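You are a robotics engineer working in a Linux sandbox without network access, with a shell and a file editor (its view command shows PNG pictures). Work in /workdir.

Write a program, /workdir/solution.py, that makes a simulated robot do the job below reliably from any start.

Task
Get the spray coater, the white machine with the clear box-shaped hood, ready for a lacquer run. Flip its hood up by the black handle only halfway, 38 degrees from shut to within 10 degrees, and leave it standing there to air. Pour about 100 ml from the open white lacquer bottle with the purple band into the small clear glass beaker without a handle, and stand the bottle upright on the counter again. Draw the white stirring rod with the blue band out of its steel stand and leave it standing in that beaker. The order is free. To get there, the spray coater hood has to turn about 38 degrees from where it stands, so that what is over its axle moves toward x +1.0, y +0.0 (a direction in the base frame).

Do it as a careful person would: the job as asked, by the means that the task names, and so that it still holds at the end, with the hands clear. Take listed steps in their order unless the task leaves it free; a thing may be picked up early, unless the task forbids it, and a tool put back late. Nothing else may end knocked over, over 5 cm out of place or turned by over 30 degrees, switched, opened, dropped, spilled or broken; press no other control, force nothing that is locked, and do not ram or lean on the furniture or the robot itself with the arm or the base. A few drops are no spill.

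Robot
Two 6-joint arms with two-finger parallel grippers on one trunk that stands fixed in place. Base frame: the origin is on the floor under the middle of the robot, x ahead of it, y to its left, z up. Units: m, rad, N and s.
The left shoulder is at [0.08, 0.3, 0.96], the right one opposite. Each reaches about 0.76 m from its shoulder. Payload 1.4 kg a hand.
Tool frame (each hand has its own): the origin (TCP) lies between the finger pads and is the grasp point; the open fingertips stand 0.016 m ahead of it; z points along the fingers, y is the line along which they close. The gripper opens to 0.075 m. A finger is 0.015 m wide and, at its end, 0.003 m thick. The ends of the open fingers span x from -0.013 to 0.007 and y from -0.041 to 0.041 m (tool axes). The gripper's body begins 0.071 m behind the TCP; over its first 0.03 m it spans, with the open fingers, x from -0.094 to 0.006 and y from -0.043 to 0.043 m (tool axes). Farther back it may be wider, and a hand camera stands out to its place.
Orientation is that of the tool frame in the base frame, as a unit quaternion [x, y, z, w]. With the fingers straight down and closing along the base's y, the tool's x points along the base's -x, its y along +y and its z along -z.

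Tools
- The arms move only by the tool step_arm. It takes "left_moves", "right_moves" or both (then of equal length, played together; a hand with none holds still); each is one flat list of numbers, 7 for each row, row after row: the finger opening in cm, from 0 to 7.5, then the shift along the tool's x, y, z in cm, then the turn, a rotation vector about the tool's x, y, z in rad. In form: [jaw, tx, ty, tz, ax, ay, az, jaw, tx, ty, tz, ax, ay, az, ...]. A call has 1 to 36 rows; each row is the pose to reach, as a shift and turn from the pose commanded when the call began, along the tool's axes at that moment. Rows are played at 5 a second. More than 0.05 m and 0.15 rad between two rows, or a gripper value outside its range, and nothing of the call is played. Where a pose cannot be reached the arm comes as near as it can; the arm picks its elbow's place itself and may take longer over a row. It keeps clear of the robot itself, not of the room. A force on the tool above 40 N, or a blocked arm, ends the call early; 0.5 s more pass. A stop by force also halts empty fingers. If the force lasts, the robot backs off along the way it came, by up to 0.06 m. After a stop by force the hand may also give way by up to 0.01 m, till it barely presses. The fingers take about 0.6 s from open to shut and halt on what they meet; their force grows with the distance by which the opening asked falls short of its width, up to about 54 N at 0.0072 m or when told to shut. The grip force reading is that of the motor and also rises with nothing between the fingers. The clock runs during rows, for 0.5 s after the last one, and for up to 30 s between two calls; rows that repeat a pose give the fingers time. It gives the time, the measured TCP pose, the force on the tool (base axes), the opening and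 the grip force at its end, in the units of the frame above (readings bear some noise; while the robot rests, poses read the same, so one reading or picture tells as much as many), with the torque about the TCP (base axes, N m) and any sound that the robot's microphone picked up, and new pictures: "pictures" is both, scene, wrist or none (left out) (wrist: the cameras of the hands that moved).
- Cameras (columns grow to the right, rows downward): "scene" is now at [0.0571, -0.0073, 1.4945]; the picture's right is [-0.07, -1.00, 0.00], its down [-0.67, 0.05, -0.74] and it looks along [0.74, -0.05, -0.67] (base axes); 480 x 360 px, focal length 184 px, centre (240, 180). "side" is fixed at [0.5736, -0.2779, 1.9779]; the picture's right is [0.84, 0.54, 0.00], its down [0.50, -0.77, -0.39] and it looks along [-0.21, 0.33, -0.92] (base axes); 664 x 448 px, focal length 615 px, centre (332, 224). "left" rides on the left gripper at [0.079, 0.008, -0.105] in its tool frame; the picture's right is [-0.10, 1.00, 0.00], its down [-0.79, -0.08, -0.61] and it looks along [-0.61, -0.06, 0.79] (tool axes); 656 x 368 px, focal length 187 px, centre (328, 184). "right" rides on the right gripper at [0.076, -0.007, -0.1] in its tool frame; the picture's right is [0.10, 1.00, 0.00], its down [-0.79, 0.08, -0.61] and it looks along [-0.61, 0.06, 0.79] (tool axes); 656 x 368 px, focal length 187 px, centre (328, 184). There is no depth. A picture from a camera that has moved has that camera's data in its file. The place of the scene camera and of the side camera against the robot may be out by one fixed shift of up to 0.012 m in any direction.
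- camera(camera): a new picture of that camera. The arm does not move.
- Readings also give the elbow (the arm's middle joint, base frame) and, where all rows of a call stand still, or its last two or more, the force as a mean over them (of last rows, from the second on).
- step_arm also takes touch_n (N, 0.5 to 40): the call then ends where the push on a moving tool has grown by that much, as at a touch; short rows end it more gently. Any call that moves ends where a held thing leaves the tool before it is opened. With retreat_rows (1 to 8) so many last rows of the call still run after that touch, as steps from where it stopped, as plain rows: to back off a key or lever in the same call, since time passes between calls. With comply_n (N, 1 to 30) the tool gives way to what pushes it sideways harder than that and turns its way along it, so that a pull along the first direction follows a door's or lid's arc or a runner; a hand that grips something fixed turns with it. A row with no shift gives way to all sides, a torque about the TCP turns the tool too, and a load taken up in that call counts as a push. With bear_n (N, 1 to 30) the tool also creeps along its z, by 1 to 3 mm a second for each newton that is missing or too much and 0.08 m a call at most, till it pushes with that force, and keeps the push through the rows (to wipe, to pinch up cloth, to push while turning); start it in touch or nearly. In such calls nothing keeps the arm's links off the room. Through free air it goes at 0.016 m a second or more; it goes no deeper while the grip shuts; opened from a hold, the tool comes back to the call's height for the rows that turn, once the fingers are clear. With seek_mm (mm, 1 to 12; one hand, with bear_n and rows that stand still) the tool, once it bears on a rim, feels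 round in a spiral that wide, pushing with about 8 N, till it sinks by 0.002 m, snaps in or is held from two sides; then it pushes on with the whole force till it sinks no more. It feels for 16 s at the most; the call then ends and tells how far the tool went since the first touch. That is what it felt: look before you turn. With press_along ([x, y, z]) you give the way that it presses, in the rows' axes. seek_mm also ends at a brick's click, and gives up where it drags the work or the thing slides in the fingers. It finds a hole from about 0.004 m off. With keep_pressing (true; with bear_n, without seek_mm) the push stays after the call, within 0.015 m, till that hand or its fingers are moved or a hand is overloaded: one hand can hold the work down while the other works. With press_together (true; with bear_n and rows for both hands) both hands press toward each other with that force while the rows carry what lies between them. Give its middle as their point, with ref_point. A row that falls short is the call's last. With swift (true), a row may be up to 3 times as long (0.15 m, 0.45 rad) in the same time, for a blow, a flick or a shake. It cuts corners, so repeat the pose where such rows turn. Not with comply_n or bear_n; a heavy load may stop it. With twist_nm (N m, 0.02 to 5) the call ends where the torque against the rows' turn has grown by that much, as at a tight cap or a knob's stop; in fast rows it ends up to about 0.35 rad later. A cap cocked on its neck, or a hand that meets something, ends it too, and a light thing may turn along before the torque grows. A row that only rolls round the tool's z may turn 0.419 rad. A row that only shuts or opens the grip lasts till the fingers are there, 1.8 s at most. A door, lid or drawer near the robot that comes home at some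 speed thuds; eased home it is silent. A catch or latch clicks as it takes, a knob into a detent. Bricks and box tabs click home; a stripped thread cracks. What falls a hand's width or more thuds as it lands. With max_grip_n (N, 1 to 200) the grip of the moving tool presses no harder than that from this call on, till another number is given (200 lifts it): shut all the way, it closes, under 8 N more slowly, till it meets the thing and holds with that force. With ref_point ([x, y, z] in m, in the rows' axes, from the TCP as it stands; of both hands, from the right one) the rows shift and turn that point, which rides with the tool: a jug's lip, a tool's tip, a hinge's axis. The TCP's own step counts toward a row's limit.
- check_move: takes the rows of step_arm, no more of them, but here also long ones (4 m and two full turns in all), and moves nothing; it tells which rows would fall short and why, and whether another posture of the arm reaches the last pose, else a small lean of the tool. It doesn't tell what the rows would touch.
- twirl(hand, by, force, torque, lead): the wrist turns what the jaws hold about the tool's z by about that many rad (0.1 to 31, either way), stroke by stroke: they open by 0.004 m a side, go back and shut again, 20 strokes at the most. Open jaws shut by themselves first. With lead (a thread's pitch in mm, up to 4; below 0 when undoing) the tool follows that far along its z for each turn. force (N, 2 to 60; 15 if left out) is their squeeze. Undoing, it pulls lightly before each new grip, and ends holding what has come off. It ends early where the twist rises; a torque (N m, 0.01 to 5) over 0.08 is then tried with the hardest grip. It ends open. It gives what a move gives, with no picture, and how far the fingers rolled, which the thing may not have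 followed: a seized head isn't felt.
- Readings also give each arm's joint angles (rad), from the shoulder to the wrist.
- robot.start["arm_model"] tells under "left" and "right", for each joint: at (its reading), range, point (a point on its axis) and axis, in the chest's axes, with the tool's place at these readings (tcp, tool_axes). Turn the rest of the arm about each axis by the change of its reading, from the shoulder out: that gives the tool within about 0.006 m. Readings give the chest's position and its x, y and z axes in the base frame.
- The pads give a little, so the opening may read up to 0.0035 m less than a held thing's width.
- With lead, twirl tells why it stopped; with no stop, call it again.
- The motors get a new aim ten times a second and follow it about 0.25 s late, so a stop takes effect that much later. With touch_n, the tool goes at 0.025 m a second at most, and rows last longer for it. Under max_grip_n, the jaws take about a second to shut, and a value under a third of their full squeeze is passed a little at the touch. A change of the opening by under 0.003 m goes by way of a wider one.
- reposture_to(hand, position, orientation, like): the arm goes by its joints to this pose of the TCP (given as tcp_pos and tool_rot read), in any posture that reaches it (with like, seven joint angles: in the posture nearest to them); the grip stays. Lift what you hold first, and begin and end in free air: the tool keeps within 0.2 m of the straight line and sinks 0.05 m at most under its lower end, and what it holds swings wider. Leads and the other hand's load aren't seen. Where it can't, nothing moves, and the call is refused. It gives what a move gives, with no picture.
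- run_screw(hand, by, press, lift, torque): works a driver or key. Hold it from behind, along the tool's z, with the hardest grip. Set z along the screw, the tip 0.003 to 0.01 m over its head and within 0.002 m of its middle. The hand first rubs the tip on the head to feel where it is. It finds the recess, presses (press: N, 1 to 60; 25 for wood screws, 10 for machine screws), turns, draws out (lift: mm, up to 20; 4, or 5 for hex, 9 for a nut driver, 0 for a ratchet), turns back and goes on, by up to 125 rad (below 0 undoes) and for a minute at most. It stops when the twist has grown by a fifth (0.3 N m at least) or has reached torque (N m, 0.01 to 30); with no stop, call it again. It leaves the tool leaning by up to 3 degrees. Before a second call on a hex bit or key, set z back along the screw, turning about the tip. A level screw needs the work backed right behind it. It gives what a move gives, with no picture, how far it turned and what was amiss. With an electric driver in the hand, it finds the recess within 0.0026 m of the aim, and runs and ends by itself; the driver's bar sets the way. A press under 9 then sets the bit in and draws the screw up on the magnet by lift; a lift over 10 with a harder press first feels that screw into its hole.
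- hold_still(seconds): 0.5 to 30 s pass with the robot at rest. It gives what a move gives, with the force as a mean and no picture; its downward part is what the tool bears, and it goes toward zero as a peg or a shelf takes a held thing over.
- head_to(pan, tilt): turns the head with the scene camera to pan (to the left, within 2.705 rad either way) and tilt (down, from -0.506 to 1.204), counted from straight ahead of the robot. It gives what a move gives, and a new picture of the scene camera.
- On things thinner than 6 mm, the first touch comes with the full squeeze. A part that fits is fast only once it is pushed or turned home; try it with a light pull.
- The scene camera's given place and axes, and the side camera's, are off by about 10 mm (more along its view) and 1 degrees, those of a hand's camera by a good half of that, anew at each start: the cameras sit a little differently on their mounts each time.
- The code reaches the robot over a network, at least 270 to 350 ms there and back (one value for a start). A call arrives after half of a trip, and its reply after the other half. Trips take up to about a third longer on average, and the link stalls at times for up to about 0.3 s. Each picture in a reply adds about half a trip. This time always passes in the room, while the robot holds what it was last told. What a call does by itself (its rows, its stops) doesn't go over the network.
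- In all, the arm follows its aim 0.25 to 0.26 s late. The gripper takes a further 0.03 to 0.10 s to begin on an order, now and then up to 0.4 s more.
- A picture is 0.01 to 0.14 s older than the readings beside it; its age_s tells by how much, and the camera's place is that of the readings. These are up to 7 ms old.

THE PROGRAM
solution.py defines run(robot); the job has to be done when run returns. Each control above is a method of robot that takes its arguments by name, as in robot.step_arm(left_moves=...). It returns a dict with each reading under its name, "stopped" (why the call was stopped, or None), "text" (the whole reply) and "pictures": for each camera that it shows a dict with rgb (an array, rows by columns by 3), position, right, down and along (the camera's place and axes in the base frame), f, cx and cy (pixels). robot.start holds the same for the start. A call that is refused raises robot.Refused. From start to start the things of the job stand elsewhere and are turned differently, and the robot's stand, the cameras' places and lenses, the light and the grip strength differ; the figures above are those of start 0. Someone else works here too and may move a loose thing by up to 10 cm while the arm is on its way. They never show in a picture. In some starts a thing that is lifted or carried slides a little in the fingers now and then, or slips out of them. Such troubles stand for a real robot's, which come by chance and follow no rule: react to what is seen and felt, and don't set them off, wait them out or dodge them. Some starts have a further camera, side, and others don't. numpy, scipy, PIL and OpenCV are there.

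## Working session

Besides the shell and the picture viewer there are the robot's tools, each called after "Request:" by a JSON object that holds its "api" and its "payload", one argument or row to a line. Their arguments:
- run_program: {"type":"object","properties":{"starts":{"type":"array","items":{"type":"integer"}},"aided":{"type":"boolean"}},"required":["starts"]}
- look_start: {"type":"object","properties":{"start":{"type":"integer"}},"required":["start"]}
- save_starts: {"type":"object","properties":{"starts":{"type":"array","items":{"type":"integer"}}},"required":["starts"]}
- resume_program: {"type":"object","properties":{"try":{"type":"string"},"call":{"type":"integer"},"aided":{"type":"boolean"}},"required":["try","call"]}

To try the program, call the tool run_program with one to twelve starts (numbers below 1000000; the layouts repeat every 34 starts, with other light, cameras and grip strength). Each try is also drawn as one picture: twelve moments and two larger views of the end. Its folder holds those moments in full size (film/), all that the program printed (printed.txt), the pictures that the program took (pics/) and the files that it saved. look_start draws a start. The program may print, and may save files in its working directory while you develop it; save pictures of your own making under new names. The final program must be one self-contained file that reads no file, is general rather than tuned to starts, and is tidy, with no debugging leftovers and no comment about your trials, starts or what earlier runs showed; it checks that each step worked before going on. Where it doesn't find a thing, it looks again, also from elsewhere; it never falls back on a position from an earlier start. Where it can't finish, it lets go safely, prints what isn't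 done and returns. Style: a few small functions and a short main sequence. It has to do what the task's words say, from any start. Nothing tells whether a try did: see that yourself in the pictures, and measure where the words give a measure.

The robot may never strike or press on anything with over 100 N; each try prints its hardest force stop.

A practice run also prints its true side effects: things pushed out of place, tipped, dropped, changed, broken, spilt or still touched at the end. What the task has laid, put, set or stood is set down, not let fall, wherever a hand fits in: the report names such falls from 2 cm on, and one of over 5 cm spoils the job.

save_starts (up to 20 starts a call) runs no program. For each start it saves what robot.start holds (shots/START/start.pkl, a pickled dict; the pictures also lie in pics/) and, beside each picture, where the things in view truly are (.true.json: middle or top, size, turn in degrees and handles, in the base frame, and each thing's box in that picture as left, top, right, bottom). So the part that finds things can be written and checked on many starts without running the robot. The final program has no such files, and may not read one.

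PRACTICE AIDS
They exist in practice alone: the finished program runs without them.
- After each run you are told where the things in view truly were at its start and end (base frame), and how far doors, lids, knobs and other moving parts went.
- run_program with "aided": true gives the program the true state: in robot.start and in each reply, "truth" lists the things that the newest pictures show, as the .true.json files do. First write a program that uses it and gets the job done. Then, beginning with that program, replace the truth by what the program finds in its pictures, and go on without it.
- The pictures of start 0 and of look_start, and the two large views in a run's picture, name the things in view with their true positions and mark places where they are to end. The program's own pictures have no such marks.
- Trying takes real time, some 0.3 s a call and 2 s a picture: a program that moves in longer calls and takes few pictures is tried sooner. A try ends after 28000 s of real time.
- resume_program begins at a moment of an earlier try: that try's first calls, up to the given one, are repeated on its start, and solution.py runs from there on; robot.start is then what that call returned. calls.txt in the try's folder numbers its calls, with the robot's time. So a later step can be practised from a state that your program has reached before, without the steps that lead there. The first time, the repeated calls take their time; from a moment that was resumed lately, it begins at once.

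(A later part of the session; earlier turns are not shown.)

```bash
cd /workdir/dev; cat > ns.py <<'EOF'
import sys,re
# compact summary of the notes of runs
for run in sys.argv[1:]:
    print('==',run); out=[]; lv=[]
    for l in open(f'../runs/{run}/notes.txt'):
        l=l.rstrip()
        m=re.match(r'\s*(\d+) t\d+ (\S+)',l)
        if m:
            last=m[1]
            if 'stopped' in l or 'heard' in l or 'as far' in l: out.append('!'+last+' '+m[2][-30:]+l[l.index(' op'):][:60])
            continue
        w=l.split()
        if not w: continue
        if w[0]=='tilt': lv.append(f'{w[1]}:{w[3]}'); continue
        if w[0]=='back': out.append('LV '+' '.join(lv[-7:])+' back %.1f'%(1000*float(w[1]))); lv=[]
        elif w[0] in('hood','leaning','TROUBLE','cpu'): out.append(last+':'+' '.join(w)[:60])
        elif w[0]=='plan' and w[1]!='move': out.append(' '.join(w))
        elif w[0]=='find' and (not lv or float(w[2])<.42): out.append(last+':'+' '.join(w[1:]))
    print(' | '.join(out))
EOF
python3 ns.py 016_start{2,5,7,13,16}; python3 ns.py 016_start1 | cut -c1-2500
```

```text
== 016_start2
plan reach the handle ['right', (12, 12), (-25, -18), -90] room 50 | 15:hood 14.0 aim 14.5 drag 6 | 16:hood 27.7 aim 29.0 drag 6.0 | 17:hood 37.3 aim 39.0 drag 6.0 | plan take the bottle and pour ['right', 20, 0] room 21 | 24:bottle 0.49 [2.7 3.2 1. ] | 26:bottle 0.57 [-8.7 -3. -1.7] | plan pour ['right', np.float64(20.1375098708314), 64, -1] room 21 | 37:beaker 0.35 [-0.6 -1.5 7.5] | 39:beaker 0.35 [-0.3 -0.5 0.2] | 41:beaker 0.38 [ 0.8 0.8 -0.9] | 43:beaker 0.34 [0. 0.6 0.2] | 45:beaker 0.39 [0. 0.4 0.4] | 47:beaker 0.39 [ 0. -0.4 0. ] | 55:beaker 0.4 [ 0.4 -0.4 0. ] | 57:beaker 0.34 [ 5.8 3.2 -3. ] | LV 72.5:0 75.0:0 77.5:3.5 80.0:15.5 81.7:26.0 81.8:30.0 81.9:30.5 back 30.0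 | plan reach the rod ['left', -30] room 60 | 83:rod 0.49 [-0.8 -2.2 0.2] | 85:rod 0.43 [ 5.1 -2.6 0.8] | plan put the rod into the beaker [-15, 12, 0.13, 0.05] room 35 | 93:beaker 0.44 [-3.2 -0.4 1.1] | 104:leaning 0.73 [-38.6 7.3 177.6] | 104:leaning 0.4 [-90. 4.1 162.4] | 104:cpu 40
== 016_start5
plan reach the handle ['left', (12, 12), (-25, -10), 90] room 44 | 15:hood 15.5 aim 15.0 drag 6 | 16:hood 30.8 aim 30.5 drag 6.0 | 17:hood 39.2 aim 39.0 drag 6.0 | plan take the bottle and pour ['left', 20, -30] room 21 | 24:bottle 0.67 [12. 2.8 0.7] | 26:bottle 0.59 [0.4 3.4 0.4] | plan pour ['left', np.float64(20.985487407625016), -8, 1] room 22 | 37:beaker 0.61 [14.6 8. 5.5] | 39:beaker 0.66 [-1.1 1.5 0.9] | LV 70.0:0 72.5:0 75.0:0 77.5:5.5 80.0:17.5 81.3:27.0 81.4:31.5 back 30.5 | plan reach the rod ['left', -15] room 61 | 81:rod 0.71 [ 6.8 -2.4 -0.6] | 83:rod 0.56 [ 0.8 -1.1 0.2] | plan put the rod into the beaker [0, 12, 0.1, 0.05] room 35 | 91:beaker 0.57 [-3.2 0.8 1.1] | 102:leaning 0.72 [-63. -3.8 176.8] | 102:leaning 0.45 [-59.3 0. 157.5] | 102:cpu 42
== 016_start7
plan reach the handle ['left', (0, 0), (-12, -18), -90] room 38 | 15:hood 12.9 aim 14.5 drag 6 | 16:hood 26.3 aim 27.9 drag 6.0 | 17:hood 38.1 aim 39.0 drag 6.0 | plan take the bottle and pour ['right', 20, 0] room -4 | 20:TROUBLE there is no room to take the bottle and pour | plan take the bottle and pour ['right', 20, 0] room -4 | 20:TROUBLE there is no room to take the bottle and pour | plan take the bottle and pour ['right', 20, 0] room -4 | 20:TROUBLE there is no room to take the bottle and pour | plan take the bottle and pour ['right', 20, 0] room -3 | plan reach the rod ['left', -15] room 61 | 31:rod 0.56 [ 4.3 -3. -0.4] | 33:rod 0.49 [ 1. -0.4 0.4] | plan put the rod into the beaker [0, 12, 0.1, 0.05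] room 35 | 41:beaker 0.67 [ 0.6 -0.9 0.8] | 52:leaning 0.66 [-27.3 -6. 175.3] | 52:leaning 0.43 [-91.9 -27. 156. ] | 52:cpu 47
== 016_start13
plan take the bottle and pour ['right', 20, 0] room 19 | 10:bottle 0.45 [-8.7 -1.3 -0.6] | 12:bottle 0.5 [9.9 2.1 2.3] | plan pour ['right', np.float64(18.338422394120613), 64, -1] room 20 | 23:beaker 0.47 [3.6 4.7 0.7] | 25:beaker 0.42 [-0.4 0. 1.3] | 27:beaker 0.38 [ 1.9 2.3 -1.2] | 29:beaker 0.41 [ 3.8 3. -3. ] | 33:beaker 0.4 [-0.2 -0.6 -0.2] | 43:beaker 0.37 [-2.8 -0.9 4.3] | LV 70.0:0 72.5:0 75.0:0 77.5:3.5 80.0:13.5 82.2:25.5 82.3:31.0 back 29.0 | plan reach the handle ['left', (0, 24), (-12, -18), -90] room 46 | !72 persist/raise_hood/swing_hood op9.7 stopped in row 31 (left hand): the arm was blocked (h | 74:TROUBLE stopped in row 31 (left hand): the arm was blocked ( | plan reach the handle ['left', (0, 12), (-12, -18), -90] room 68 | 84:hood 19.0 aim 24.6 drag 6 | 85:hood 35.4 aim 34.0 drag 7.5 | plan reach the rod ['left', 0] room 61 | 93:rod 0.67 [ 7.1 -2.1 -0.4] | 95:rod 0.45 [ 3.2 -0.8 -0.4] | plan put the rod into the beaker [0, 12, 0.13, 0.05] room 35 | 103:beaker 0.51 [0.3 0.2 0.2] | 114:leaning 0.68 [-80.8 9.2 175.7] | 114:leaning 0.37 [-73.9 10.3 169.9] | 114:cpu 50
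== 016_start16
plan reach the handle ['left', (12, 0), (-12, -18), -90] room 73 | 15:hood 12.7 aim 14.4 drag 6 | 16:hood 26.5 aim 27.7 drag 6.0 | 17:hood 38.3 aim 39.0 drag 6.0 | plan take the bottle and pour ['left', 20, 0] room 10 | 24:bottle 0.6 [5.1 4.1 0.9] | 26:bottle 0.56 [ 0. 3. -0.9] | plan pour ['left', np.float64(21.06570149894333), 0, 1] room 9 | 37:beaker 0.44 [14.4 9. 1.3] | 39:beaker 0.49 [-1.3 0.6 -0.6] | 57:beaker 0.36 [ 0.6 -0.1 2. ] | LV 70.0:0 72.5:0 75.0:0 77.5:4.0 80.0:14.0 82.1:24.0 82.5:30.5 back 31.0 | plan reach the rod ['left', 0] room 61 | 81:rod 0.66 [ 8.1 -4.3 -1.3] | 83:rod 0.51 [-7.3 0.6 1.1] | plan put the rod into the beaker [15, 12, 0.1, 0.05] room 35 | 91:beaker 0.57 [ 2.4 -0.7 0.8] | 102:leaning 0.68 [-44.6 -6. 175.7] | 102:leaning 0.38 [-92.2 -24.4 193.7] | 102:cpu 44
== 016_start1
plan reach the handle ['left', (12, 24), (-25, -10), 90] room 35 | 15:hood 14.5 aim 15.1 drag 6 | 16:hood 30.2 aim 29.5 drag 6.0 | 17:hood 39.2 aim 39.0 drag 6.0 | plan take the bottle and pour ['right', 20, 10] room 21 | 24:bottle 0.49 [-6.6 -0.6 -0.6] | 26:bottle 0.46 [-0.4 -1.7 -0.6] | plan pour ['right', np.float64(19.782276037850288), 64, -1] room 21 | 37:beaker 0.38 [3.9 2.2 0. ] | 39:beaker 0.42 [ 7.7 4.7 -4.5] | 41:beaker 0.34 [-3.2 -1.7 1.1] | 44:TROUBLE the beaker is no longer where it was | plan pour ['right', np.float64(20.550039483325595), 64, -1] room 21 | 50:beaker 0.39 [-8.6 -3.4 5.3] | 52:beaker 0.37 [ 6.3 1.5 -4.9] | 54:beaker 0.38 [-7.1 -1.1 4.3] | 56:beaker 0.33 [ 3. 0.7 -2.4] | 59:TROUBLE the beaker is no longer where it was | plan pour ['right', np.float64(20.561498639228212), 72, -1] room 21 | 65:beaker 0.26 [ 3.4 -25.3 -3. ] | 67:TROUBLE the beaker is no longer where it was | plan pour ['right', np.float64(20.423988768396818), 72, -1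] room 21 | 73:beaker 0.23 [-21.6 16.7 -2.8] | 83:TROUBLE the beaker is no longer where it was | plan take the bottle and pour ['right', 20, 10] room 21 | plan pour ['right', np.float64(19.56455207570058), 64, -1] room 20 | 107:beaker 0.36 [ 1.5 0.9 -2.8] | 109:beaker 0.34 [-0.7 0.4 0.8] | 111:beaker 0.35 [ 1.1 0.1 -1.3] | 113:beaker 0.34 [-2.3 -1.5 1.9] | 115:beaker 0.32 [ 2.6 1.5 -1.9] | LV 55:0 50:0 55:0 60:0 62.5:0 65.0:0 67.5:0 back 0.0 | 120:TROUBLE the beaker is no longer where it was | plan pour ['right', np.float64(20.55003948332561), 64, -1] room 20 | 126:beaker 0.43 [ 5.4 1.9 -2.4] | 128:beaker 0.46 [-0.2 1.1 -0.2] | 130:beaker 0.37 [-2.4 -2.4 1.5] | 132:beaker 0.36 [-1.7 0.4 0.8] | 134:beaker 0.37 [-0.4 0.8 -0.6] | 136:beaker 0.37 [-0.4 -0.4 0. ] | 138:beaker 0.34 [0.4 0. 0.2] | 140:beaker 0.33 [0. 0. 0.] | LV 50:0 55:0 60:0 62.5:0 65.0:0 67.5:0 back 0.0 | 145:TROUBLE the beaker is no longer where it was | plan pour ['right', np.float64(20.194805650344506), 64, -1] room 20 | 151:beaker 0.46 [ 3.4 0. -0.2] | 153:beaker 0.42 [-0.4 0.7 -0.9] | 155:beaker 0.38 [-1.7 -1.9 1.5] | 157:beaker 0.39 [-2.4 0.4 0.4] | 159:beaker 0.33 [-2.4 -1.5 1.5] | 162:TROUBLE the beaker is no longer where it was | plan pour ['right', np.float64(20.41252961249422), 64, -1] room 20 | 168:beaker 0.39 [-1.9 -1.9 2.8] | 172:beaker 0.35 [ 0.2 0.2 -0.8] | 174:beaker 0.37 [-0. 0.8 -0.2] | 176:beaker 0.36 [-0. 0.2 -0.4] | 178:beaker 0.37 [ 0. 0. -0.2] | 180:beaker 0.34 [ 0.7 0. -0.4] | 182:beaker 0.34 [-2.6 -1.3 1.7] | 184:be
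```

```bash
cd /workdir/dev; cat build.sh; wc -l s/*.py devlog.py; cat s/a_geo.py s/b_view.py s/c_models.py
```

```text
#!/bin/bash
cd /workdir/dev
if [ "$1" = final ]; then cat s/*.py | grep -v '#DEV' > ../solution.py; else cat s/*.py devlog.py > ../solution.py; fi
python3 -m py_compile ../solution.py && wc -l ../solution.py
   54 s/a_geo.py
   81 s/b_view.py
  129 s/c_models.py
  102 s/d_plan.py
  228 s/e_hand.py
  263 s/f_steps.py
   26 devlog.py
  883 total
import re
from functools import partial
from itertools import product

import cv2
import numpy as np
from scipy.spatial.transform import Rotation

X, Y, Z = np.eye(3)
COUNTER, OPEN = 0.9, 0.075
HOOD_ANGLE = 38
HOOD_WEIGHT, HOOD_DRAG = 4, 6  # N at the handle
STIFFNESS = np.array([80, 80, 80, 10, 10, 10])  # N m / rad
LEVEL = 0.0315  # of 100 ml in the beaker

BOTTLE_R, BOTTLE_H, NECK_R = 0.036, 0.188, 0.0135
BEAKER_R, BEAKER_H = 0.034, 0.095
ROD_R, ROD_L, STAND_H = 0.004, 0.2, 0.075
HANDLE, HINGE = np.array([0, 0, 0.198]), np.array([0.317, 0, 0.268])


def unit(a):
    return a / np.maximum(np.linalg.norm(a, axis=-1, keepdims=True), 1e-9)


def rot(vector):
    return Rotation.from_rotvec(vector).as_matrix()


def rotvec(matrix):
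    return Rotation.from_matrix(matrix).as_rotvec()


def turn(axis, degrees):
    return rot(np.radians(degrees) * axis)


def heading(azimuth):
    return turn(Z, azimuth) @ X


def tool(azimuth, pitch, roll=0):
    """Orientation of a hand that points to azimuth, pitched down; roll 0 has its camera below."""
    return turn(Z, azimuth) @ turn(Y, 90 + pitch) @ turn(Z, roll)


def between(poses, step, angle):
    """The poses after the first, filled in so that no step is longer than this (m, rad)."""
    filled = []
    for (p, R), (q, S) in zip(poses, poses[1:]):
        w = rotvec(R.T @ S)
        n = int(max(np.linalg.norm(q - p) / step, np.linalg.norm(w) / angle)) + 1
        filled += [(p + (q - p) * k / n, R @ rot(w * k / n)) for k in range(1, n + 1)]
    return filled


# Colours as weights on the logarithm of red, green and blue.
DARK, RED, BLUE, PURPLE = (-1 / 3, -1 / 3, -1 / 3), (1, -1, 0), (-1, 0, 1), (0.4, -1, 0.6)


class View:
    """One picture with its camera. Its measures take strokes: rows of points in the room."""

    def __init__(self, picture):
        self.rgb, self.f = picture["rgb"], picture["f"]
        self.centre = np.array([picture["cx"], picture["cy"]]) - 0.5
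        self.p = np.array(picture["position"], float)
        self.R = rot(rotvec(np.c_[picture["right"], picture["down"], picture["along"]]))
        self.channels = {}

    def project(self, points):
        d = (points - self.p) @ self.R
        return self.centre + self.f * d[..., :2] / np.maximum(d[..., 2:], 1e-3)

    def sample(self, colour, pixels):
        if colour not in self.channels:
            self.channels[colour] = np.log(self.rgb + np.float32(15)) @ np.float32(colour)
        return cv2.remap(self.channels[colour], np.float32(pixels), None, cv2.INTER_LINEAR, None, cv2.BORDER_CONSTANT, np.nan)

    def across(self, colour, stroke, offsets):
        """The colour at these distances (pixels) to the left of a stroke."""
        pixels = self.project(stroke)
        left = unit(np.gradient(pixels, axis=-2))[..., ::-1] * (1, -1)
        return [self.sample(colour, pixels + offset * left) for offset in offsets]

    def edge(self, colour, stroke, scale):
        """From -1 to 1 at each point: how much more of the colour lies left of the stroke than right."""
        left, right = self.across(colour, stroke, (1.1, -1.1))
        return np.nan_to_num(np.tanh((left - right) / scale))

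    def ridge(self, colour, stroke, scale, width=1.5):
        """From 0 to 1 at each point: how much more of the colour lies on the stroke than on both sides."""
        left, middle, right = self.across(colour, stroke, (width, 0, -width))
        return np.nan_to_num(np.tanh(np.maximum(middle - np.maximum(left, right), 0) / scale))

    def level(self):
        """Turns the camera so that the picture's straight lines run along the room's axes."""
        grey = cv2.createCLAHE(2.0, (4, 4)).apply(cv2.cvtColor(self.rgb, cv2.COLOR_RGB2GRAY))
        ends = cv2.createLineSegmentDetector().detect(grey)[0].reshape(-1, 2, 2)
        length = np.linalg.norm(ends[:, 0] - ends[:, 1], axis=1)
        ends, length = ends[length > 15], length[length > 15]
        rays = np.dstack([(ends - self.centre) / self.f, np.ones((len(ends), 2))]) @ self.R.T
        planes = unit(np.cross(rays[:, 0], rays[:, 1]))
        turns = rot(np.radians(grid([8] * 3, [1] * 3)))
        misfit = np.abs(planes @ turns.transpose(0, 2, 1)).min(-1)
        Q = turns[(np.exp(-(misfit / 0.015) ** 2) @ length).argmax()]
        for width in (0.02, 0.015, 0.01, 0.01, 0.008, 0.008):
            normals = planes @ Q.T
            axes = np.eye(3)[np.abs(normals).argmin(1)]
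            misfit, J = (normals * axes).sum(1), np.cross(normals, axes)
            weighted = J.T * length * np.exp(-(misfit / width) ** 2)
            Q = rot(-np.linalg.solve(weighted @ J + np.eye(3), weighted @ misfit)) @ Q
        self.R = Q @ self.R
        return Q


def grid(spans, steps):
    axes = [step * np.arange(-round(span / step), round(span / step) + 1) for span, step in zip(spans, steps)]
    return np.stack(np.meshgrid(*axes), -1).reshape(-1, len(axes))


def search(score, guess, spans, step):
    """The best score within spans of the guess, and its place: a grid, then its best peaks refined."""
    steps = np.ones(len(spans)) * step
    places = guess + grid(spans, steps)
    scores = np.concatenate([score(part) for part in np.array_split(places, len(places) // 3000 + 1)])
    around, peaks = grid(2 * steps * (np.array(spans) > 0), steps), []
    for _ in range(4):
        best = places[scores.argmax()]
        scores[(np.abs(places - best) < 2.5 * steps).all(1)] = -np.inf
        for size in (0.5, 0.25, 0.25, 0.12, 0.06):
            fine = score(best + size * around)
            best = best + size * around[fine.argmax()]
        peaks.append((fine.max(), best))
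    return max(peaks, key=lambda peak: peak[0])


def line(start, end, n):
    return np.linspace(start, end, n + 2, axis=-2)[..., 1:-1, :]


def sides(corners, n):
    corners = np.array(corners) / 1000
    return [line(a, b, n) for a, b in zip(corners, np.roll(corners, -1, 0))]


def panel_box(x, left, right, low, high, n):
    return sides([(x, left, low), (x, right, low), (x, right, high), (x, left, high)], n)


def button(y):
    a = np.linspace(0, 2 * np.pi, 10, endpoint=False)
    return np.c_[np.full(10, 17.7), y - 9.5 * np.cos(a), 46.8 + 9.5 * np.sin(a)] / 1000


def around(view, places, height, radius, angle, n, axis=Z):
    """A stroke on round things standing at places. Each of height, radius and angle is a number or
    (from, to); angle 0 faces the camera, -1 and 1 are the left and right outline."""
    height, radius, angle = (np.linspace(*np.broadcast_to(v, 2), n)[:, None] for v in (height, radius, angle))
    axis = np.asarray(axis)[..., None, :]
    right = np.cross(axis, view.p - places[:, None])
    angle = angle * np.arccos(np.minimum(radius / np.linalg.norm(right, axis=-1, keepdims=True), 0.5))
    right = unit(right)
    return places[:, None] + height * axis + radius * (np.cos(angle) * np.cross(right, axis) + np.sin(angle) * right)


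def outline(view, places, height, radius, n, axis=Z):
    """Both sides of round things, each with the thing on its left."""
    return [around(view, places, height, radius, 1, n, axis), around(view, places, height, radius, -1, n, axis)[:, ::-1]]


def either_way(edge):
    """For an outline that may be lighter or darker than what lies behind it."""
    return np.abs(edge.reshape(len(edge), -1, 3).mean(-1)).repeat(3, 1)


def mean(parts):
    return np.concatenate(parts, -1).mean(-1)


def coater_score(view, places):
    """Display, name strip, switch, buttons and blue bed. The coater's place is under the shut hood's handle."""
    at = places[:, None]
    dark = panel_box(22, -1.6, -107.8, 31.6, 61.6, 8) + panel_box(22, 158, -158, 73.6, 84.7, 12)[::2]
    red = panel_box(18, 143, 121.7, 31.5, 63.3, 3) + [button(34), button(84)[::-1]]
    blue = sides([(64.5, 89, 92), (64.5, -89, 92), (202, -89, 92), (202, 89, 92)], 6)
    return mean([view.edge(colour, at + stroke, scale) for colour, strokes, scale in
                 ((DARK, dark, 1.5), (RED, red, 0.7), (BLUE, blue, 0.5)) for stroke in strokes])


def handle_score(view, places):
    """The black bar whose middle is at places."""
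    return mean([view.edge(DARK, s, 0.8) for s in outline(view, places, (-0.04, 0.04), 0.004, 12, Y)])


def bottle_score(view, places, axis=Z):
    def ring(height, radius, angle, n):
        return around(view, places, height, radius, angle, n, axis)

    body = outline(view, places, (0.012, 0.128), BOTTLE_R, 9, axis) + [ring(0.001, 0.0335, (-0.8, 0.8), 6)]
    body += outline(view, places, (0.143, 0.164), (0.0315, 0.0165), 3, axis)
    band = [ring(0.1045, BOTTLE_R, (-0.85, 0.85), 10), ring(0.117, BOTTLE_R, (0.85, -0.85), 10)]
    plain = [ring(0.126, BOTTLE_R, (-0.7, 0.7), 5), ring(0.15, 0.026, (-0.6, 0.6), 5), ring((0.122, 0.158), (BOTTLE_R, 0.021), 0, 5)]
    neck = ring(0.1716, 0.0148, (-1, 1), 12)
    return mean([either_way(view.edge(DARK, s, 0.25)) for s in body] + [view.edge(PURPLE, s, 0.2) for s in band]
                + [0.5 - np.abs(view.edge(DARK, s, 0.25)) for s in plain]
                + [view.ridge(DARK, neck, 0.3), view.ridge(PURPLE, neck, 0.1), view.edge(DARK, ring(BOTTLE_H, 0.0114, (-2, 1.7), 12), 0.6)])


def held_bottle_score(view, places, axis):
    """As much of the bottle as the hand that holds it sees."""
    body = outline(view, places, (0.012, 0.085), BOTTLE_R, 12, axis) + [around(view, places, 0.001, 0.0335, (-0.8, 0.8), 15, axis)]
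    band = [around(view, places, 0.1045, BOTTLE_R, (-0.85, 0.85), 15, axis), around(view, places, 0.117, BOTTLE_R, (0.85, -0.85), 6, axis)]
    return mean([either_way(view.edge(DARK, s, 0.2)) for s in body] + [view.edge(DARK, s, 0.3) for s in band])


def beaker_score(view, places):
    """The dark rim, and the ring in the bottom or the lacquer that covers it."""
    width = max(1.5, 0.005 * view.f / np.linalg.norm(places[0] - view.p))
    rim = view.ridge(DARK, around(view, places, 0.0945, 0.0344, (-2, 2), 32), 0.2)
    ring = view.ridge(DARK, around(view, places, 0.001, 0.024, (-2, 2), 32), 0.2, width)
    lacquer = outline(view, places, (0.004, 0.02), 0.033, 5) + [around(view, places, 0.003, 0.033, (-0.9, 0.9), 16)]
    return (mean([rim]) + np.maximum(mean([ring]), mean([view.edge(PURPLE, s, 0.15) for s in lacquer]))) / 2


def lacquer_level(view, place):
    """How high the purple reaches on the beaker's far wall."""
    heights = np.arange(-0.006, 0.08, 0.0005)
    wall = around(view, place + heights[:, None] * Z, 0, 0.0325, (1.3, 2.7), 24)
    counter = around(view, place[None], 0, 0.045, (-1.2, 1.2), 24)
    wet = view.sample(PURPLE, view.project(wall)) > np.nanmedian(view.sample(PURPLE, view.project(counter))) + 0.06
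    drop = np.correlate(wet.mean(1), np.repeat([0.1, -0.1], 10))
    return heights[drop.argmax() + 10] if drop.max() > 0.25 else 0


def rod_score(view, places, axis=Z):
    """The rod whose lower end is at places."""
    band = outline(view, places, (0.179, 0.192), ROD_R, 6, axis)
    ends = [around(view, places, 0.177, ROD_R, (-0.4, 0.4), 4, axis), around(view, places, 0.194, ROD_R, (0.4, -0.4), 4, axis)]
    shaft = outline(view, places, (0.075, 0.165), ROD_R, 6, axis)
    return mean([view.edge(BLUE, s, 0.5) for s in band + ends] + [either_way(view.edge(DARK, s, 0.25)) for s in shaft])


def stand_score(view, places):
    """The steel stand with the rod in it."""
    tube = outline(view, places, (0.015, 0.065), 0.01, 8)
    foot = around(view, places, 0.005, 0.028, (-1.4, 1.4), 16)
    return (mean([view.edge(DARK, s, 0.4) for s in tube] + [view.edge(BLUE, foot, 0.15)]) + rod_score(view, places + 0.008 * Z)) / 2


def leaning_rod_score(view, beaker, tops):
    """The rod that stands in the beaker with its top at tops."""
    axis = unit(tops - beaker - 0.04 * Z)
    return rod_score(view, tops - ROD_L * axis, axis)


FINGER = np.array([(-42.4, 37.5, -32.7), (-8.8, 37.5, 16.3), (3.2, 37.5, 16.2), (4, 40, 16.4),
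                   (6.9, 43.1, -14.4), (8, 50.7, -35.7)]) / 1000


def finger_score(view, shifts):
    """The outline of the open fingers, in the tool's frame."""
    return mean([-side * view.edge(DARK, line(a, b, n) * (1, side, 1) - shifts[:, None], 1.2)
                 for side in (1, -1) for a, b, n in zip(FINGER, FINGER[1:], (14, 3, 2, 9, 8))])
```

```bash
cd /workdir/dev; cat s/d_plan.py s/e_hand.py
```

```text
# Balls (x, y, z, radius) that fill half of a hand, and (height, radius) that fill a carried thing.
FINGER_BALLS = np.array([(-3, 2, 10, 7), (-8, 4, -8, 12), (-4, 7, -35, 13), (-30, 7, -35, 13), (-8, 12, -62, 16),
                         (-44, 12, -60, 16), (-80, 12, -64, 16)]) / 1000
BODY_BALLS = np.array([(-18, 22, -93, 26), (-70, 22, -93, 26), (-44, 0, -125, 34), (-44, 0, -170, 40),
                       (-44, 0, -215, 50), (82, 0, -110, 22), (35, 0, -125, 15)]) / 1000
LOAD_BALLS = {"bottle": np.array([(25, 42), (55, 37), (85, 37), (120, 37), (155, 24), (178, 16)]) / 1000,
              "rod": np.c_[np.linspace(0, ROD_L, 11), np.full(11, 0.008)]}


class Grip:
    """How a long thing sits in a hand: its lower end in the tool's frame, and the hand's pitch when it is upright."""

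    def __init__(self, name, height, pitch, jaw):
        self.name, self.pitch, self.jaw = name, pitch, jaw
        self.foot = -height * self.axis

    @property
    def axis(self):
        return Z @ tool(0, self.pitch)

    def pose(self, foot, azimuth, lean=np.eye(3)):
        """The hand's pose that puts the thing's lower end there."""
        R = lean @ tool(azimuth, self.pitch)
        return foot - R @ self.foot, R


def backed(pose, distance):
    return pose[0] - distance * pose[1][:, 2], pose[1]


def box(points, low, high):
    outside = np.maximum(np.array(low) - points, points - np.array(high))
    return np.linalg.norm(np.maximum(outside, 0), axis=-1) + np.minimum(outside.max(-1), 0)


def post(points, radius, height):
    return box(np.stack([np.hypot(points[..., 0], points[..., 1]), points[..., 2]], -1), (-1, -1), (radius, height))


def distances(places, hood, points):
    """From points to the trunk, the counter, the machines and the loose things."""
    at = points - places["coater"]
    on_hood = (at - HINGE) @ turn(Y, hood) + HINGE
    fixed = [post(points, 0.07, 1.6), box(at, (-0.2, -2, -1), (1, 2, 0)), box(at, (0.012, -0.168, 0), (0.33, 0.168, 0.09)),
             box(at, (0.04, 0.2, 0), (1, 2, 0.25)), box(at, (0.1, -2, 0), (1, -0.17, 0.27))]
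    hood = [box(on_hood, (0.032, -0.162, 0.09), (0.32, 0.162, 0.27)), box(on_hood, (-0.005, -0.055, 0.193), (0.035, 0.055, 0.203))]
    found = {"fixed": np.min(fixed, 0), "hood": np.min(hood, 0)}
    for name, posts in {"bottle": [(BOTTLE_R, 0.15), (0.017, BOTTLE_H)], "beaker": [(BEAKER_R + 0.003, BEAKER_H)],
                        "stand": [(0.028, 0.008), (0.01, STAND_H)], "rod": [(0.005, ROD_L + 0.01)]}.items():
        if name in places:
            found[name] = np.min([post(points - places[name], *size) for size in posts], 0)
    return found


class Arm:
    """An arm's joints. The methods take many poses at once."""

    def __init__(self, start, side):
        model = start["arm_model"][side]
        free = np.ptp(model["range"], axis=1) > 0
        self.at, self.span, self.points, self.axes = (np.array(model[k])[free] for k in ("at", "range", "point", "axis"))
        self.chest, self.tcp, self.tool = start["chest position"], model["tcp"], np.transpose(model["tool_axes"])

    def forward(self, q):
        """Position, orientation and how both change with each joint."""
        M, t, pivots, hinges = np.tile(np.eye(3), (len(q), 1, 1)), self.chest, [], []
        for point, axis, angle in zip(self.points, self.axes, (q - self.at).T):
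            pivots.append(M @ point + t)
            hinges.append(M @ axis)
            M = M @ rot(angle[:, None] * axis)
            t = pivots[-1] - M @ point
        p, hinges = M @ self.tcp + t, np.stack(hinges, 1)
        return p, M @ self.tool, np.concatenate([np.cross(hinges, p[:, None] - np.stack(pivots, 1)), 0.2 * hinges], -1)

    def solve(self, p, R):
        """The joint angles, and the room (m) left to their ends and to a stretched elbow: below zero out of reach."""
        q = np.tile(self.at, (len(p), 1))
        for _ in range(20):
            at, S, J = self.forward(q)
            error = np.c_[p - at, 0.2 * rotvec(R @ S.swapaxes(1, 2))]
            step = np.linalg.solve(J @ J.swapaxes(1, 2) + 1e-4 * np.eye(6), J @ error[..., None])[..., 0]
            q = np.clip(q + step / np.maximum(1, np.abs(step).max(1, keepdims=True) / 0.4), *self.span.T)
        room = np.c_[0.15 * (q - self.span[:, 0]), 0.15 * (self.span[:, 1] - q), 0.066 * np.maximum(q[:, 2] - 0.25, 0) ** 2]
        return q, room.min(1) - 3 * np.linalg.norm(error, axis=1)

    def strain(self, p, R, forces):
        """The aims under which the soft joints stand at these poses and push with these forces (N)."""
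        q = self.solve(p, R)[0]
        torques = (self.forward(q)[2][..., :3] * forces[:, None]).sum(-1)
        return self.forward(q + torques / STIFFNESS)[:2]


def best(options, margins, purpose=None):
    """The option that keeps farthest from things and from the joints' ends, over the fewest poses."""
    rated = [(margins(*option), option) for option in options]
    room, option = min(rated, key=lambda pair: (np.exp(-pair[0] / 0.006) + 0.001).sum())
    if purpose: note("plan", purpose, [getattr(o, "side", getattr(o, "pitch", o)) for o in option if not isinstance(o, list)], "room", round(1000 * room.min()))  #DEV
    if purpose and room.min() < 0:
        raise Trouble(f"there is no room to {purpose}")
    return option


class Trouble(Exception):
    """A step did not go as planned."""


class Hand:
    """One arm. It is given poses in the room; its camera tells how its readings differ from those."""

    def __init__(self, bench, side):
        self.bench, self.robot, self.side = bench, bench.robot, side
        self.arm, self.sign = Arm(self.robot.start, side), 1 if side == "left" else -1
        self.shift, self.twist = np.zeros(3), np.eye(3)
        self.jaw, self.grip = OPEN, None
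        self.read(self.robot.start)
        self.aim = self.p, self.R
        view = View(self.robot.start["pictures"][side])
        view.p, view.R = self.R.T @ (view.p - self.p), self.R.T @ view.R
        self.camera = view.p + search(partial(finger_score, view), np.zeros(3), [0.02] * 3, 0.002)[1], view.R

    def read(self, reply):
        self.p = np.array(reply[f"{self.side}_tcp_pos"])
        self.R = Rotation.from_quat(reply[f"{self.side}_tool_rot"]).as_matrix()
        self.opening = reply[f"{self.side}_opening"]

    @property
    def pose(self):
        return self.p + self.shift, self.twist @ self.R

    @property
    def lag(self):
        """How far the soft arm is commanded beyond where it is."""
        return self.aim[0] - self.p, self.aim[1] @ self.R.T

    def play(self, aims, **options):
        for first in range(0, len(aims), 36):
            part, (p, R) = aims[first:first + 36], self.aim
            rows = [float(v) for q, S in part for v in (100 * self.jaw, *100 * (q - p) @ R, *rotvec(R.T @ S))]
            try:
                reply = self.robot.step_arm(**{f"{self.side}_moves": rows}, **options)
            except self.robot.Refused as refusal:
                raise Trouble(refusal) from None
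            self.read(reply)
            self.aim = part[-1]
            trace(self, reply)  #DEV
            if reply["stopped"]:
                self.aim = self.p, self.R
            if self.grip and self.opening < self.grip.jaw / 2:
                name, self.grip = self.grip.name, None
                raise Trouble(f"the {name} slipped out of the fingers")
            if reply["stopped"]:
                raise Trouble(reply["stopped"])
            if short := re.search(r"as far as the arm can: rows? (\d+)", reply["text"]):
                self.aim = part[int(short[1]) - 1]
                raise Trouble(f"the {self.side} arm fell short")
        return reply

    def move(self, *way, pace=0.02, loose=False):
        """Through these poses at pace (m a row). Unless loose, the arm's present lag is made up for."""
        lag, sag = (np.zeros(3), np.eye(3)) if loose else self.lag
        aims = [(p - self.shift + lag, sag @ self.twist.T @ R) for p, R in way]
        self.play(between([self.aim] + aims, pace, 3.3 * pace))

    def set_jaw(self, jaw, force=200):
        self.jaw = jaw
        self.play([self.aim] * 3, max_grip_n=force)

    def margins(self, way, grip=None, jaw=None, skip=()):
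        """For each pose, the room (m) that is left to things or, counted alike, to the joints' ends."""
        p, R = map(np.array, zip(*way))
        half = np.r_[FINGER_BALLS + (0, (grip.jaw if jaw is None else jaw) / 2, 0, 0), BODY_BALLS]
        balls = np.r_[half, half * (1, -1, 1, 1)]
        if grip:
            shape, skip = LOAD_BALLS[grip.name], (*skip, grip.name)
            balls = np.r_[balls, np.c_[grip.foot + shape[:, :1] * grip.axis, shape[:, 1]]]
        points = p[:, None] + balls[:, :3] @ R.transpose(0, 2, 1)
        found = distances(self.bench.places, self.bench.hood, points)
        gaps = np.min([d - balls[:, 3] for name, d in found.items() if name not in skip], (0, 2))
        return np.minimum(gaps, self.arm.solve(p - self.shift, self.twist.T @ R)[1])

    def travel(self, goal):
        """To the goal: straight, or drawn back and raised where things are in the way."""
        ways = [[self.pose, goal]]
        for x, z in product((1, 0.42, 0.36, 0.3), (0, 1.1, 1.17, 1.25)):
            via = [(np.array([min(p[0], x), p[1], max(p[2], z)]), R) for p, R in ways[0]]
            ways += [[self.pose, *through, goal] for through in (via, via[:1], via[1:])]
        here = self.margins([self.pose], self.grip, self.jaw)
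        way, = best([[way] for way in ways],
                    lambda way: self.margins(between(way, 0.02, 0.15), self.grip, self.jaw) - np.minimum(here - 0.005, 0), "move")
        self.move(*way[1:], pace=0.02 if self.grip else 0.04, loose=not self.grip)

    def park(self):
        goal = np.array([0.25, 0.4 * self.sign, 1.08]), tool(-15 * self.sign, 45)
        if not self.grip and np.linalg.norm(self.pose[0] - goal[0]) > 0.05:
            self.travel(goal)
            self.shift, self.twist = np.zeros(3), np.eye(3)
            if np.linalg.norm(self.lag[0]) > 0.012:
                self.aim = self.p, self.R

    def picture(self, rest=1):
        """A picture after so many rows at rest, with its camera in the tool's frame."""
        view = View(self.play([self.aim] * rest, pictures="wrist")["pictures"][self.side])
        view.p, view.R = self.camera
        return view

    def look(self, rest=1, settle=True):
        """A picture with its camera in the room. To settle is to correct the hand's pose by it."""
        view = self.picture(rest)
        if self.grip and self.grip.name == "bottle":
            self.check_grip(view)
        if settle:
            view.R = self.R @ self.camera[1]
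            self.twist = view.level()
        p, R = self.pose
        view.p, view.R = p + R @ self.camera[0], R @ self.camera[1]
        if settle:
            self.shift = self.shift + self.bench.register(view)
        note("look", self.side, "shift", 1000 * self.shift, "twist", np.degrees(rotvec(self.twist)))  #DEV
        return view

    def check_grip(self, view):
        """Follows the bottle where it slides or turns between the fingers."""
        grip = self.grip
        height = -grip.foot @ grip.axis

        def placed(fits):
            axis = -np.sin(10 * fits[:, 2:]) * Z - np.cos(10 * fits[:, 2:]) * X
            return fits[:, :1] * X + fits[:, 1:2] * Z - height * axis, axis

        guess = np.r_[(grip.foot + height * grip.axis)[::2], np.radians(grip.pitch) / 10]
        score, fit = search(lambda fits: held_bottle_score(view, *placed(fits)), guess, (0.024, 0.014, 0.024), 0.002)
        note("held", round(float(score), 2), 1000 * placed(fit[None])[0][0], np.degrees(10 * fit[2]).round(1))  #DEV
        if score > 0.45:
            grip.foot, grip.pitch = placed(fit[None])[0][0], np.degrees(10 * fit[2])

    def find(self, name, view, span=0.03):
        """Corrects a thing's place by this view."""
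        model, least = SIGHTS[name]
        score, place = search(partial(model, view), self.bench.places[name], [span] * 3, 0.003)
        note("find", name, round(float(score), 2), 1000 * (place - self.bench.places[name]))  #DEV
        if score < least:
            self.bench.spot(view, {name})
            raise Trouble(f"the {name} is no longer where it was")
        self.bench.places[name] = place

    def let_go(self, jaw, away=0.075):
        """Takes the strain off the arm, opens and draws back."""
        p, R = self.pose
        self.move((p, R), pace=0.01, loose=True)
        self.grip = None
        self.set_jaw(jaw)
        self.move(backed((p, R), 0.01), backed((p, R), away), pace=0.012, loose=True)


SIGHTS = {"bottle": (bottle_score, 0.32), "beaker": (beaker_score, 0.34), "rod": (stand_score, 0.37)}


class Bench:
    """The robot's hands, and where it has seen the things."""

    def __init__(self, robot):
        self.robot, self.places, self.hood, self.level = robot, {}, 0, 0
        self.hands = [Hand(self, side) for side in ("left", "right")]

    def register(self, view):
        """Shifts the view's camera so that it sees the coater at its place, and returns the shift."""
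        if "coater" not in self.places:
            score, place = search(partial(coater_score, view), np.array([0.65, 0, COUNTER]), (0.2, 0.45, 0), 0.005)
            score, place = search(partial(coater_score, view), place, (0.04, 0.02, 0.04), 0.004)
            if score < 0.4:
                raise Trouble("the spray coater is not to be seen")
            self.places["coater"] = np.r_[place[:2], COUNTER]
        score, place = search(partial(coater_score, view), self.places["coater"], [0.045] * 3, 0.003)
        note("coater", round(float(score), 2))  #DEV
        shift = (self.places["coater"] - place) * (score > 0.3)
        view.p = view.p + shift
        return shift

    def head_view(self, pan=0, tilt=0.8):
        view = View(self.robot.head_to(pan=pan, tilt=tilt)["pictures"]["scene"])
        view.level()
        self.register(view)
        return view

    def views(self):
        for pan, tilt in ((0, 0.8), (0.35, 0.9), (-0.35, 0.9)):
            yield self.head_view(pan, tilt)
        for hand in self.hands:
            if not hand.grip:
                hand.travel((np.array([0.3, 0.15 * hand.sign, 1.16]), tool(-15 * hand.sign, 50)))
            view = hand.look()
            hand.park()
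            yield view

    def spot(self, view, names):
        """Seeks these things all over the counter and returns those that it saw."""
        seen = set()
        if "hood" in names:
            score, (angle,) = search(lambda a: handle_score(view, self.handle(a)), np.array([50.0]), [55], 0.25)
            note("spot hood", round(float(score), 2), angle.round(1))  #DEV
            if score > 0.35:
                self.hood = angle
                seen.add("hood")
        for name in names & set(SIGHTS):
            model, least = SIGHTS[name]
            middle = self.places["coater"] * (1, 0, 1) - 0.08 * X
            score, place = search(partial(model, view), middle, (0.13, 0.45, 0), 0.004)
            note("spot", name, round(float(score), 2), 1000 * place)  #DEV
            if score > least:
                self.places[name] = place
                seen.add(name)
        if "rod" in seen:
            self.places["stand"] = self.places["rod"]
        return seen

    def survey(self, *needed):
        """Looks for all things, with the hands out of the way, and from elsewhere too for the needed ones."""
        for hand in self.hands:
            hand.park()
        missing = {"hood", *SIGHTS} - {hand.grip.name for hand in self.hands if hand.grip}
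        for view in self.views():
            missing -= self.spot(view, missing)
            if not missing & set(needed):
                return view
        raise Trouble(f"the {' and the '.join(missing & set(needed))} could not be found")

    def handle(self, angle):
        return self.places["coater"] + HINGE + turn(Y, angle) @ (HANDLE - HINGE)
```

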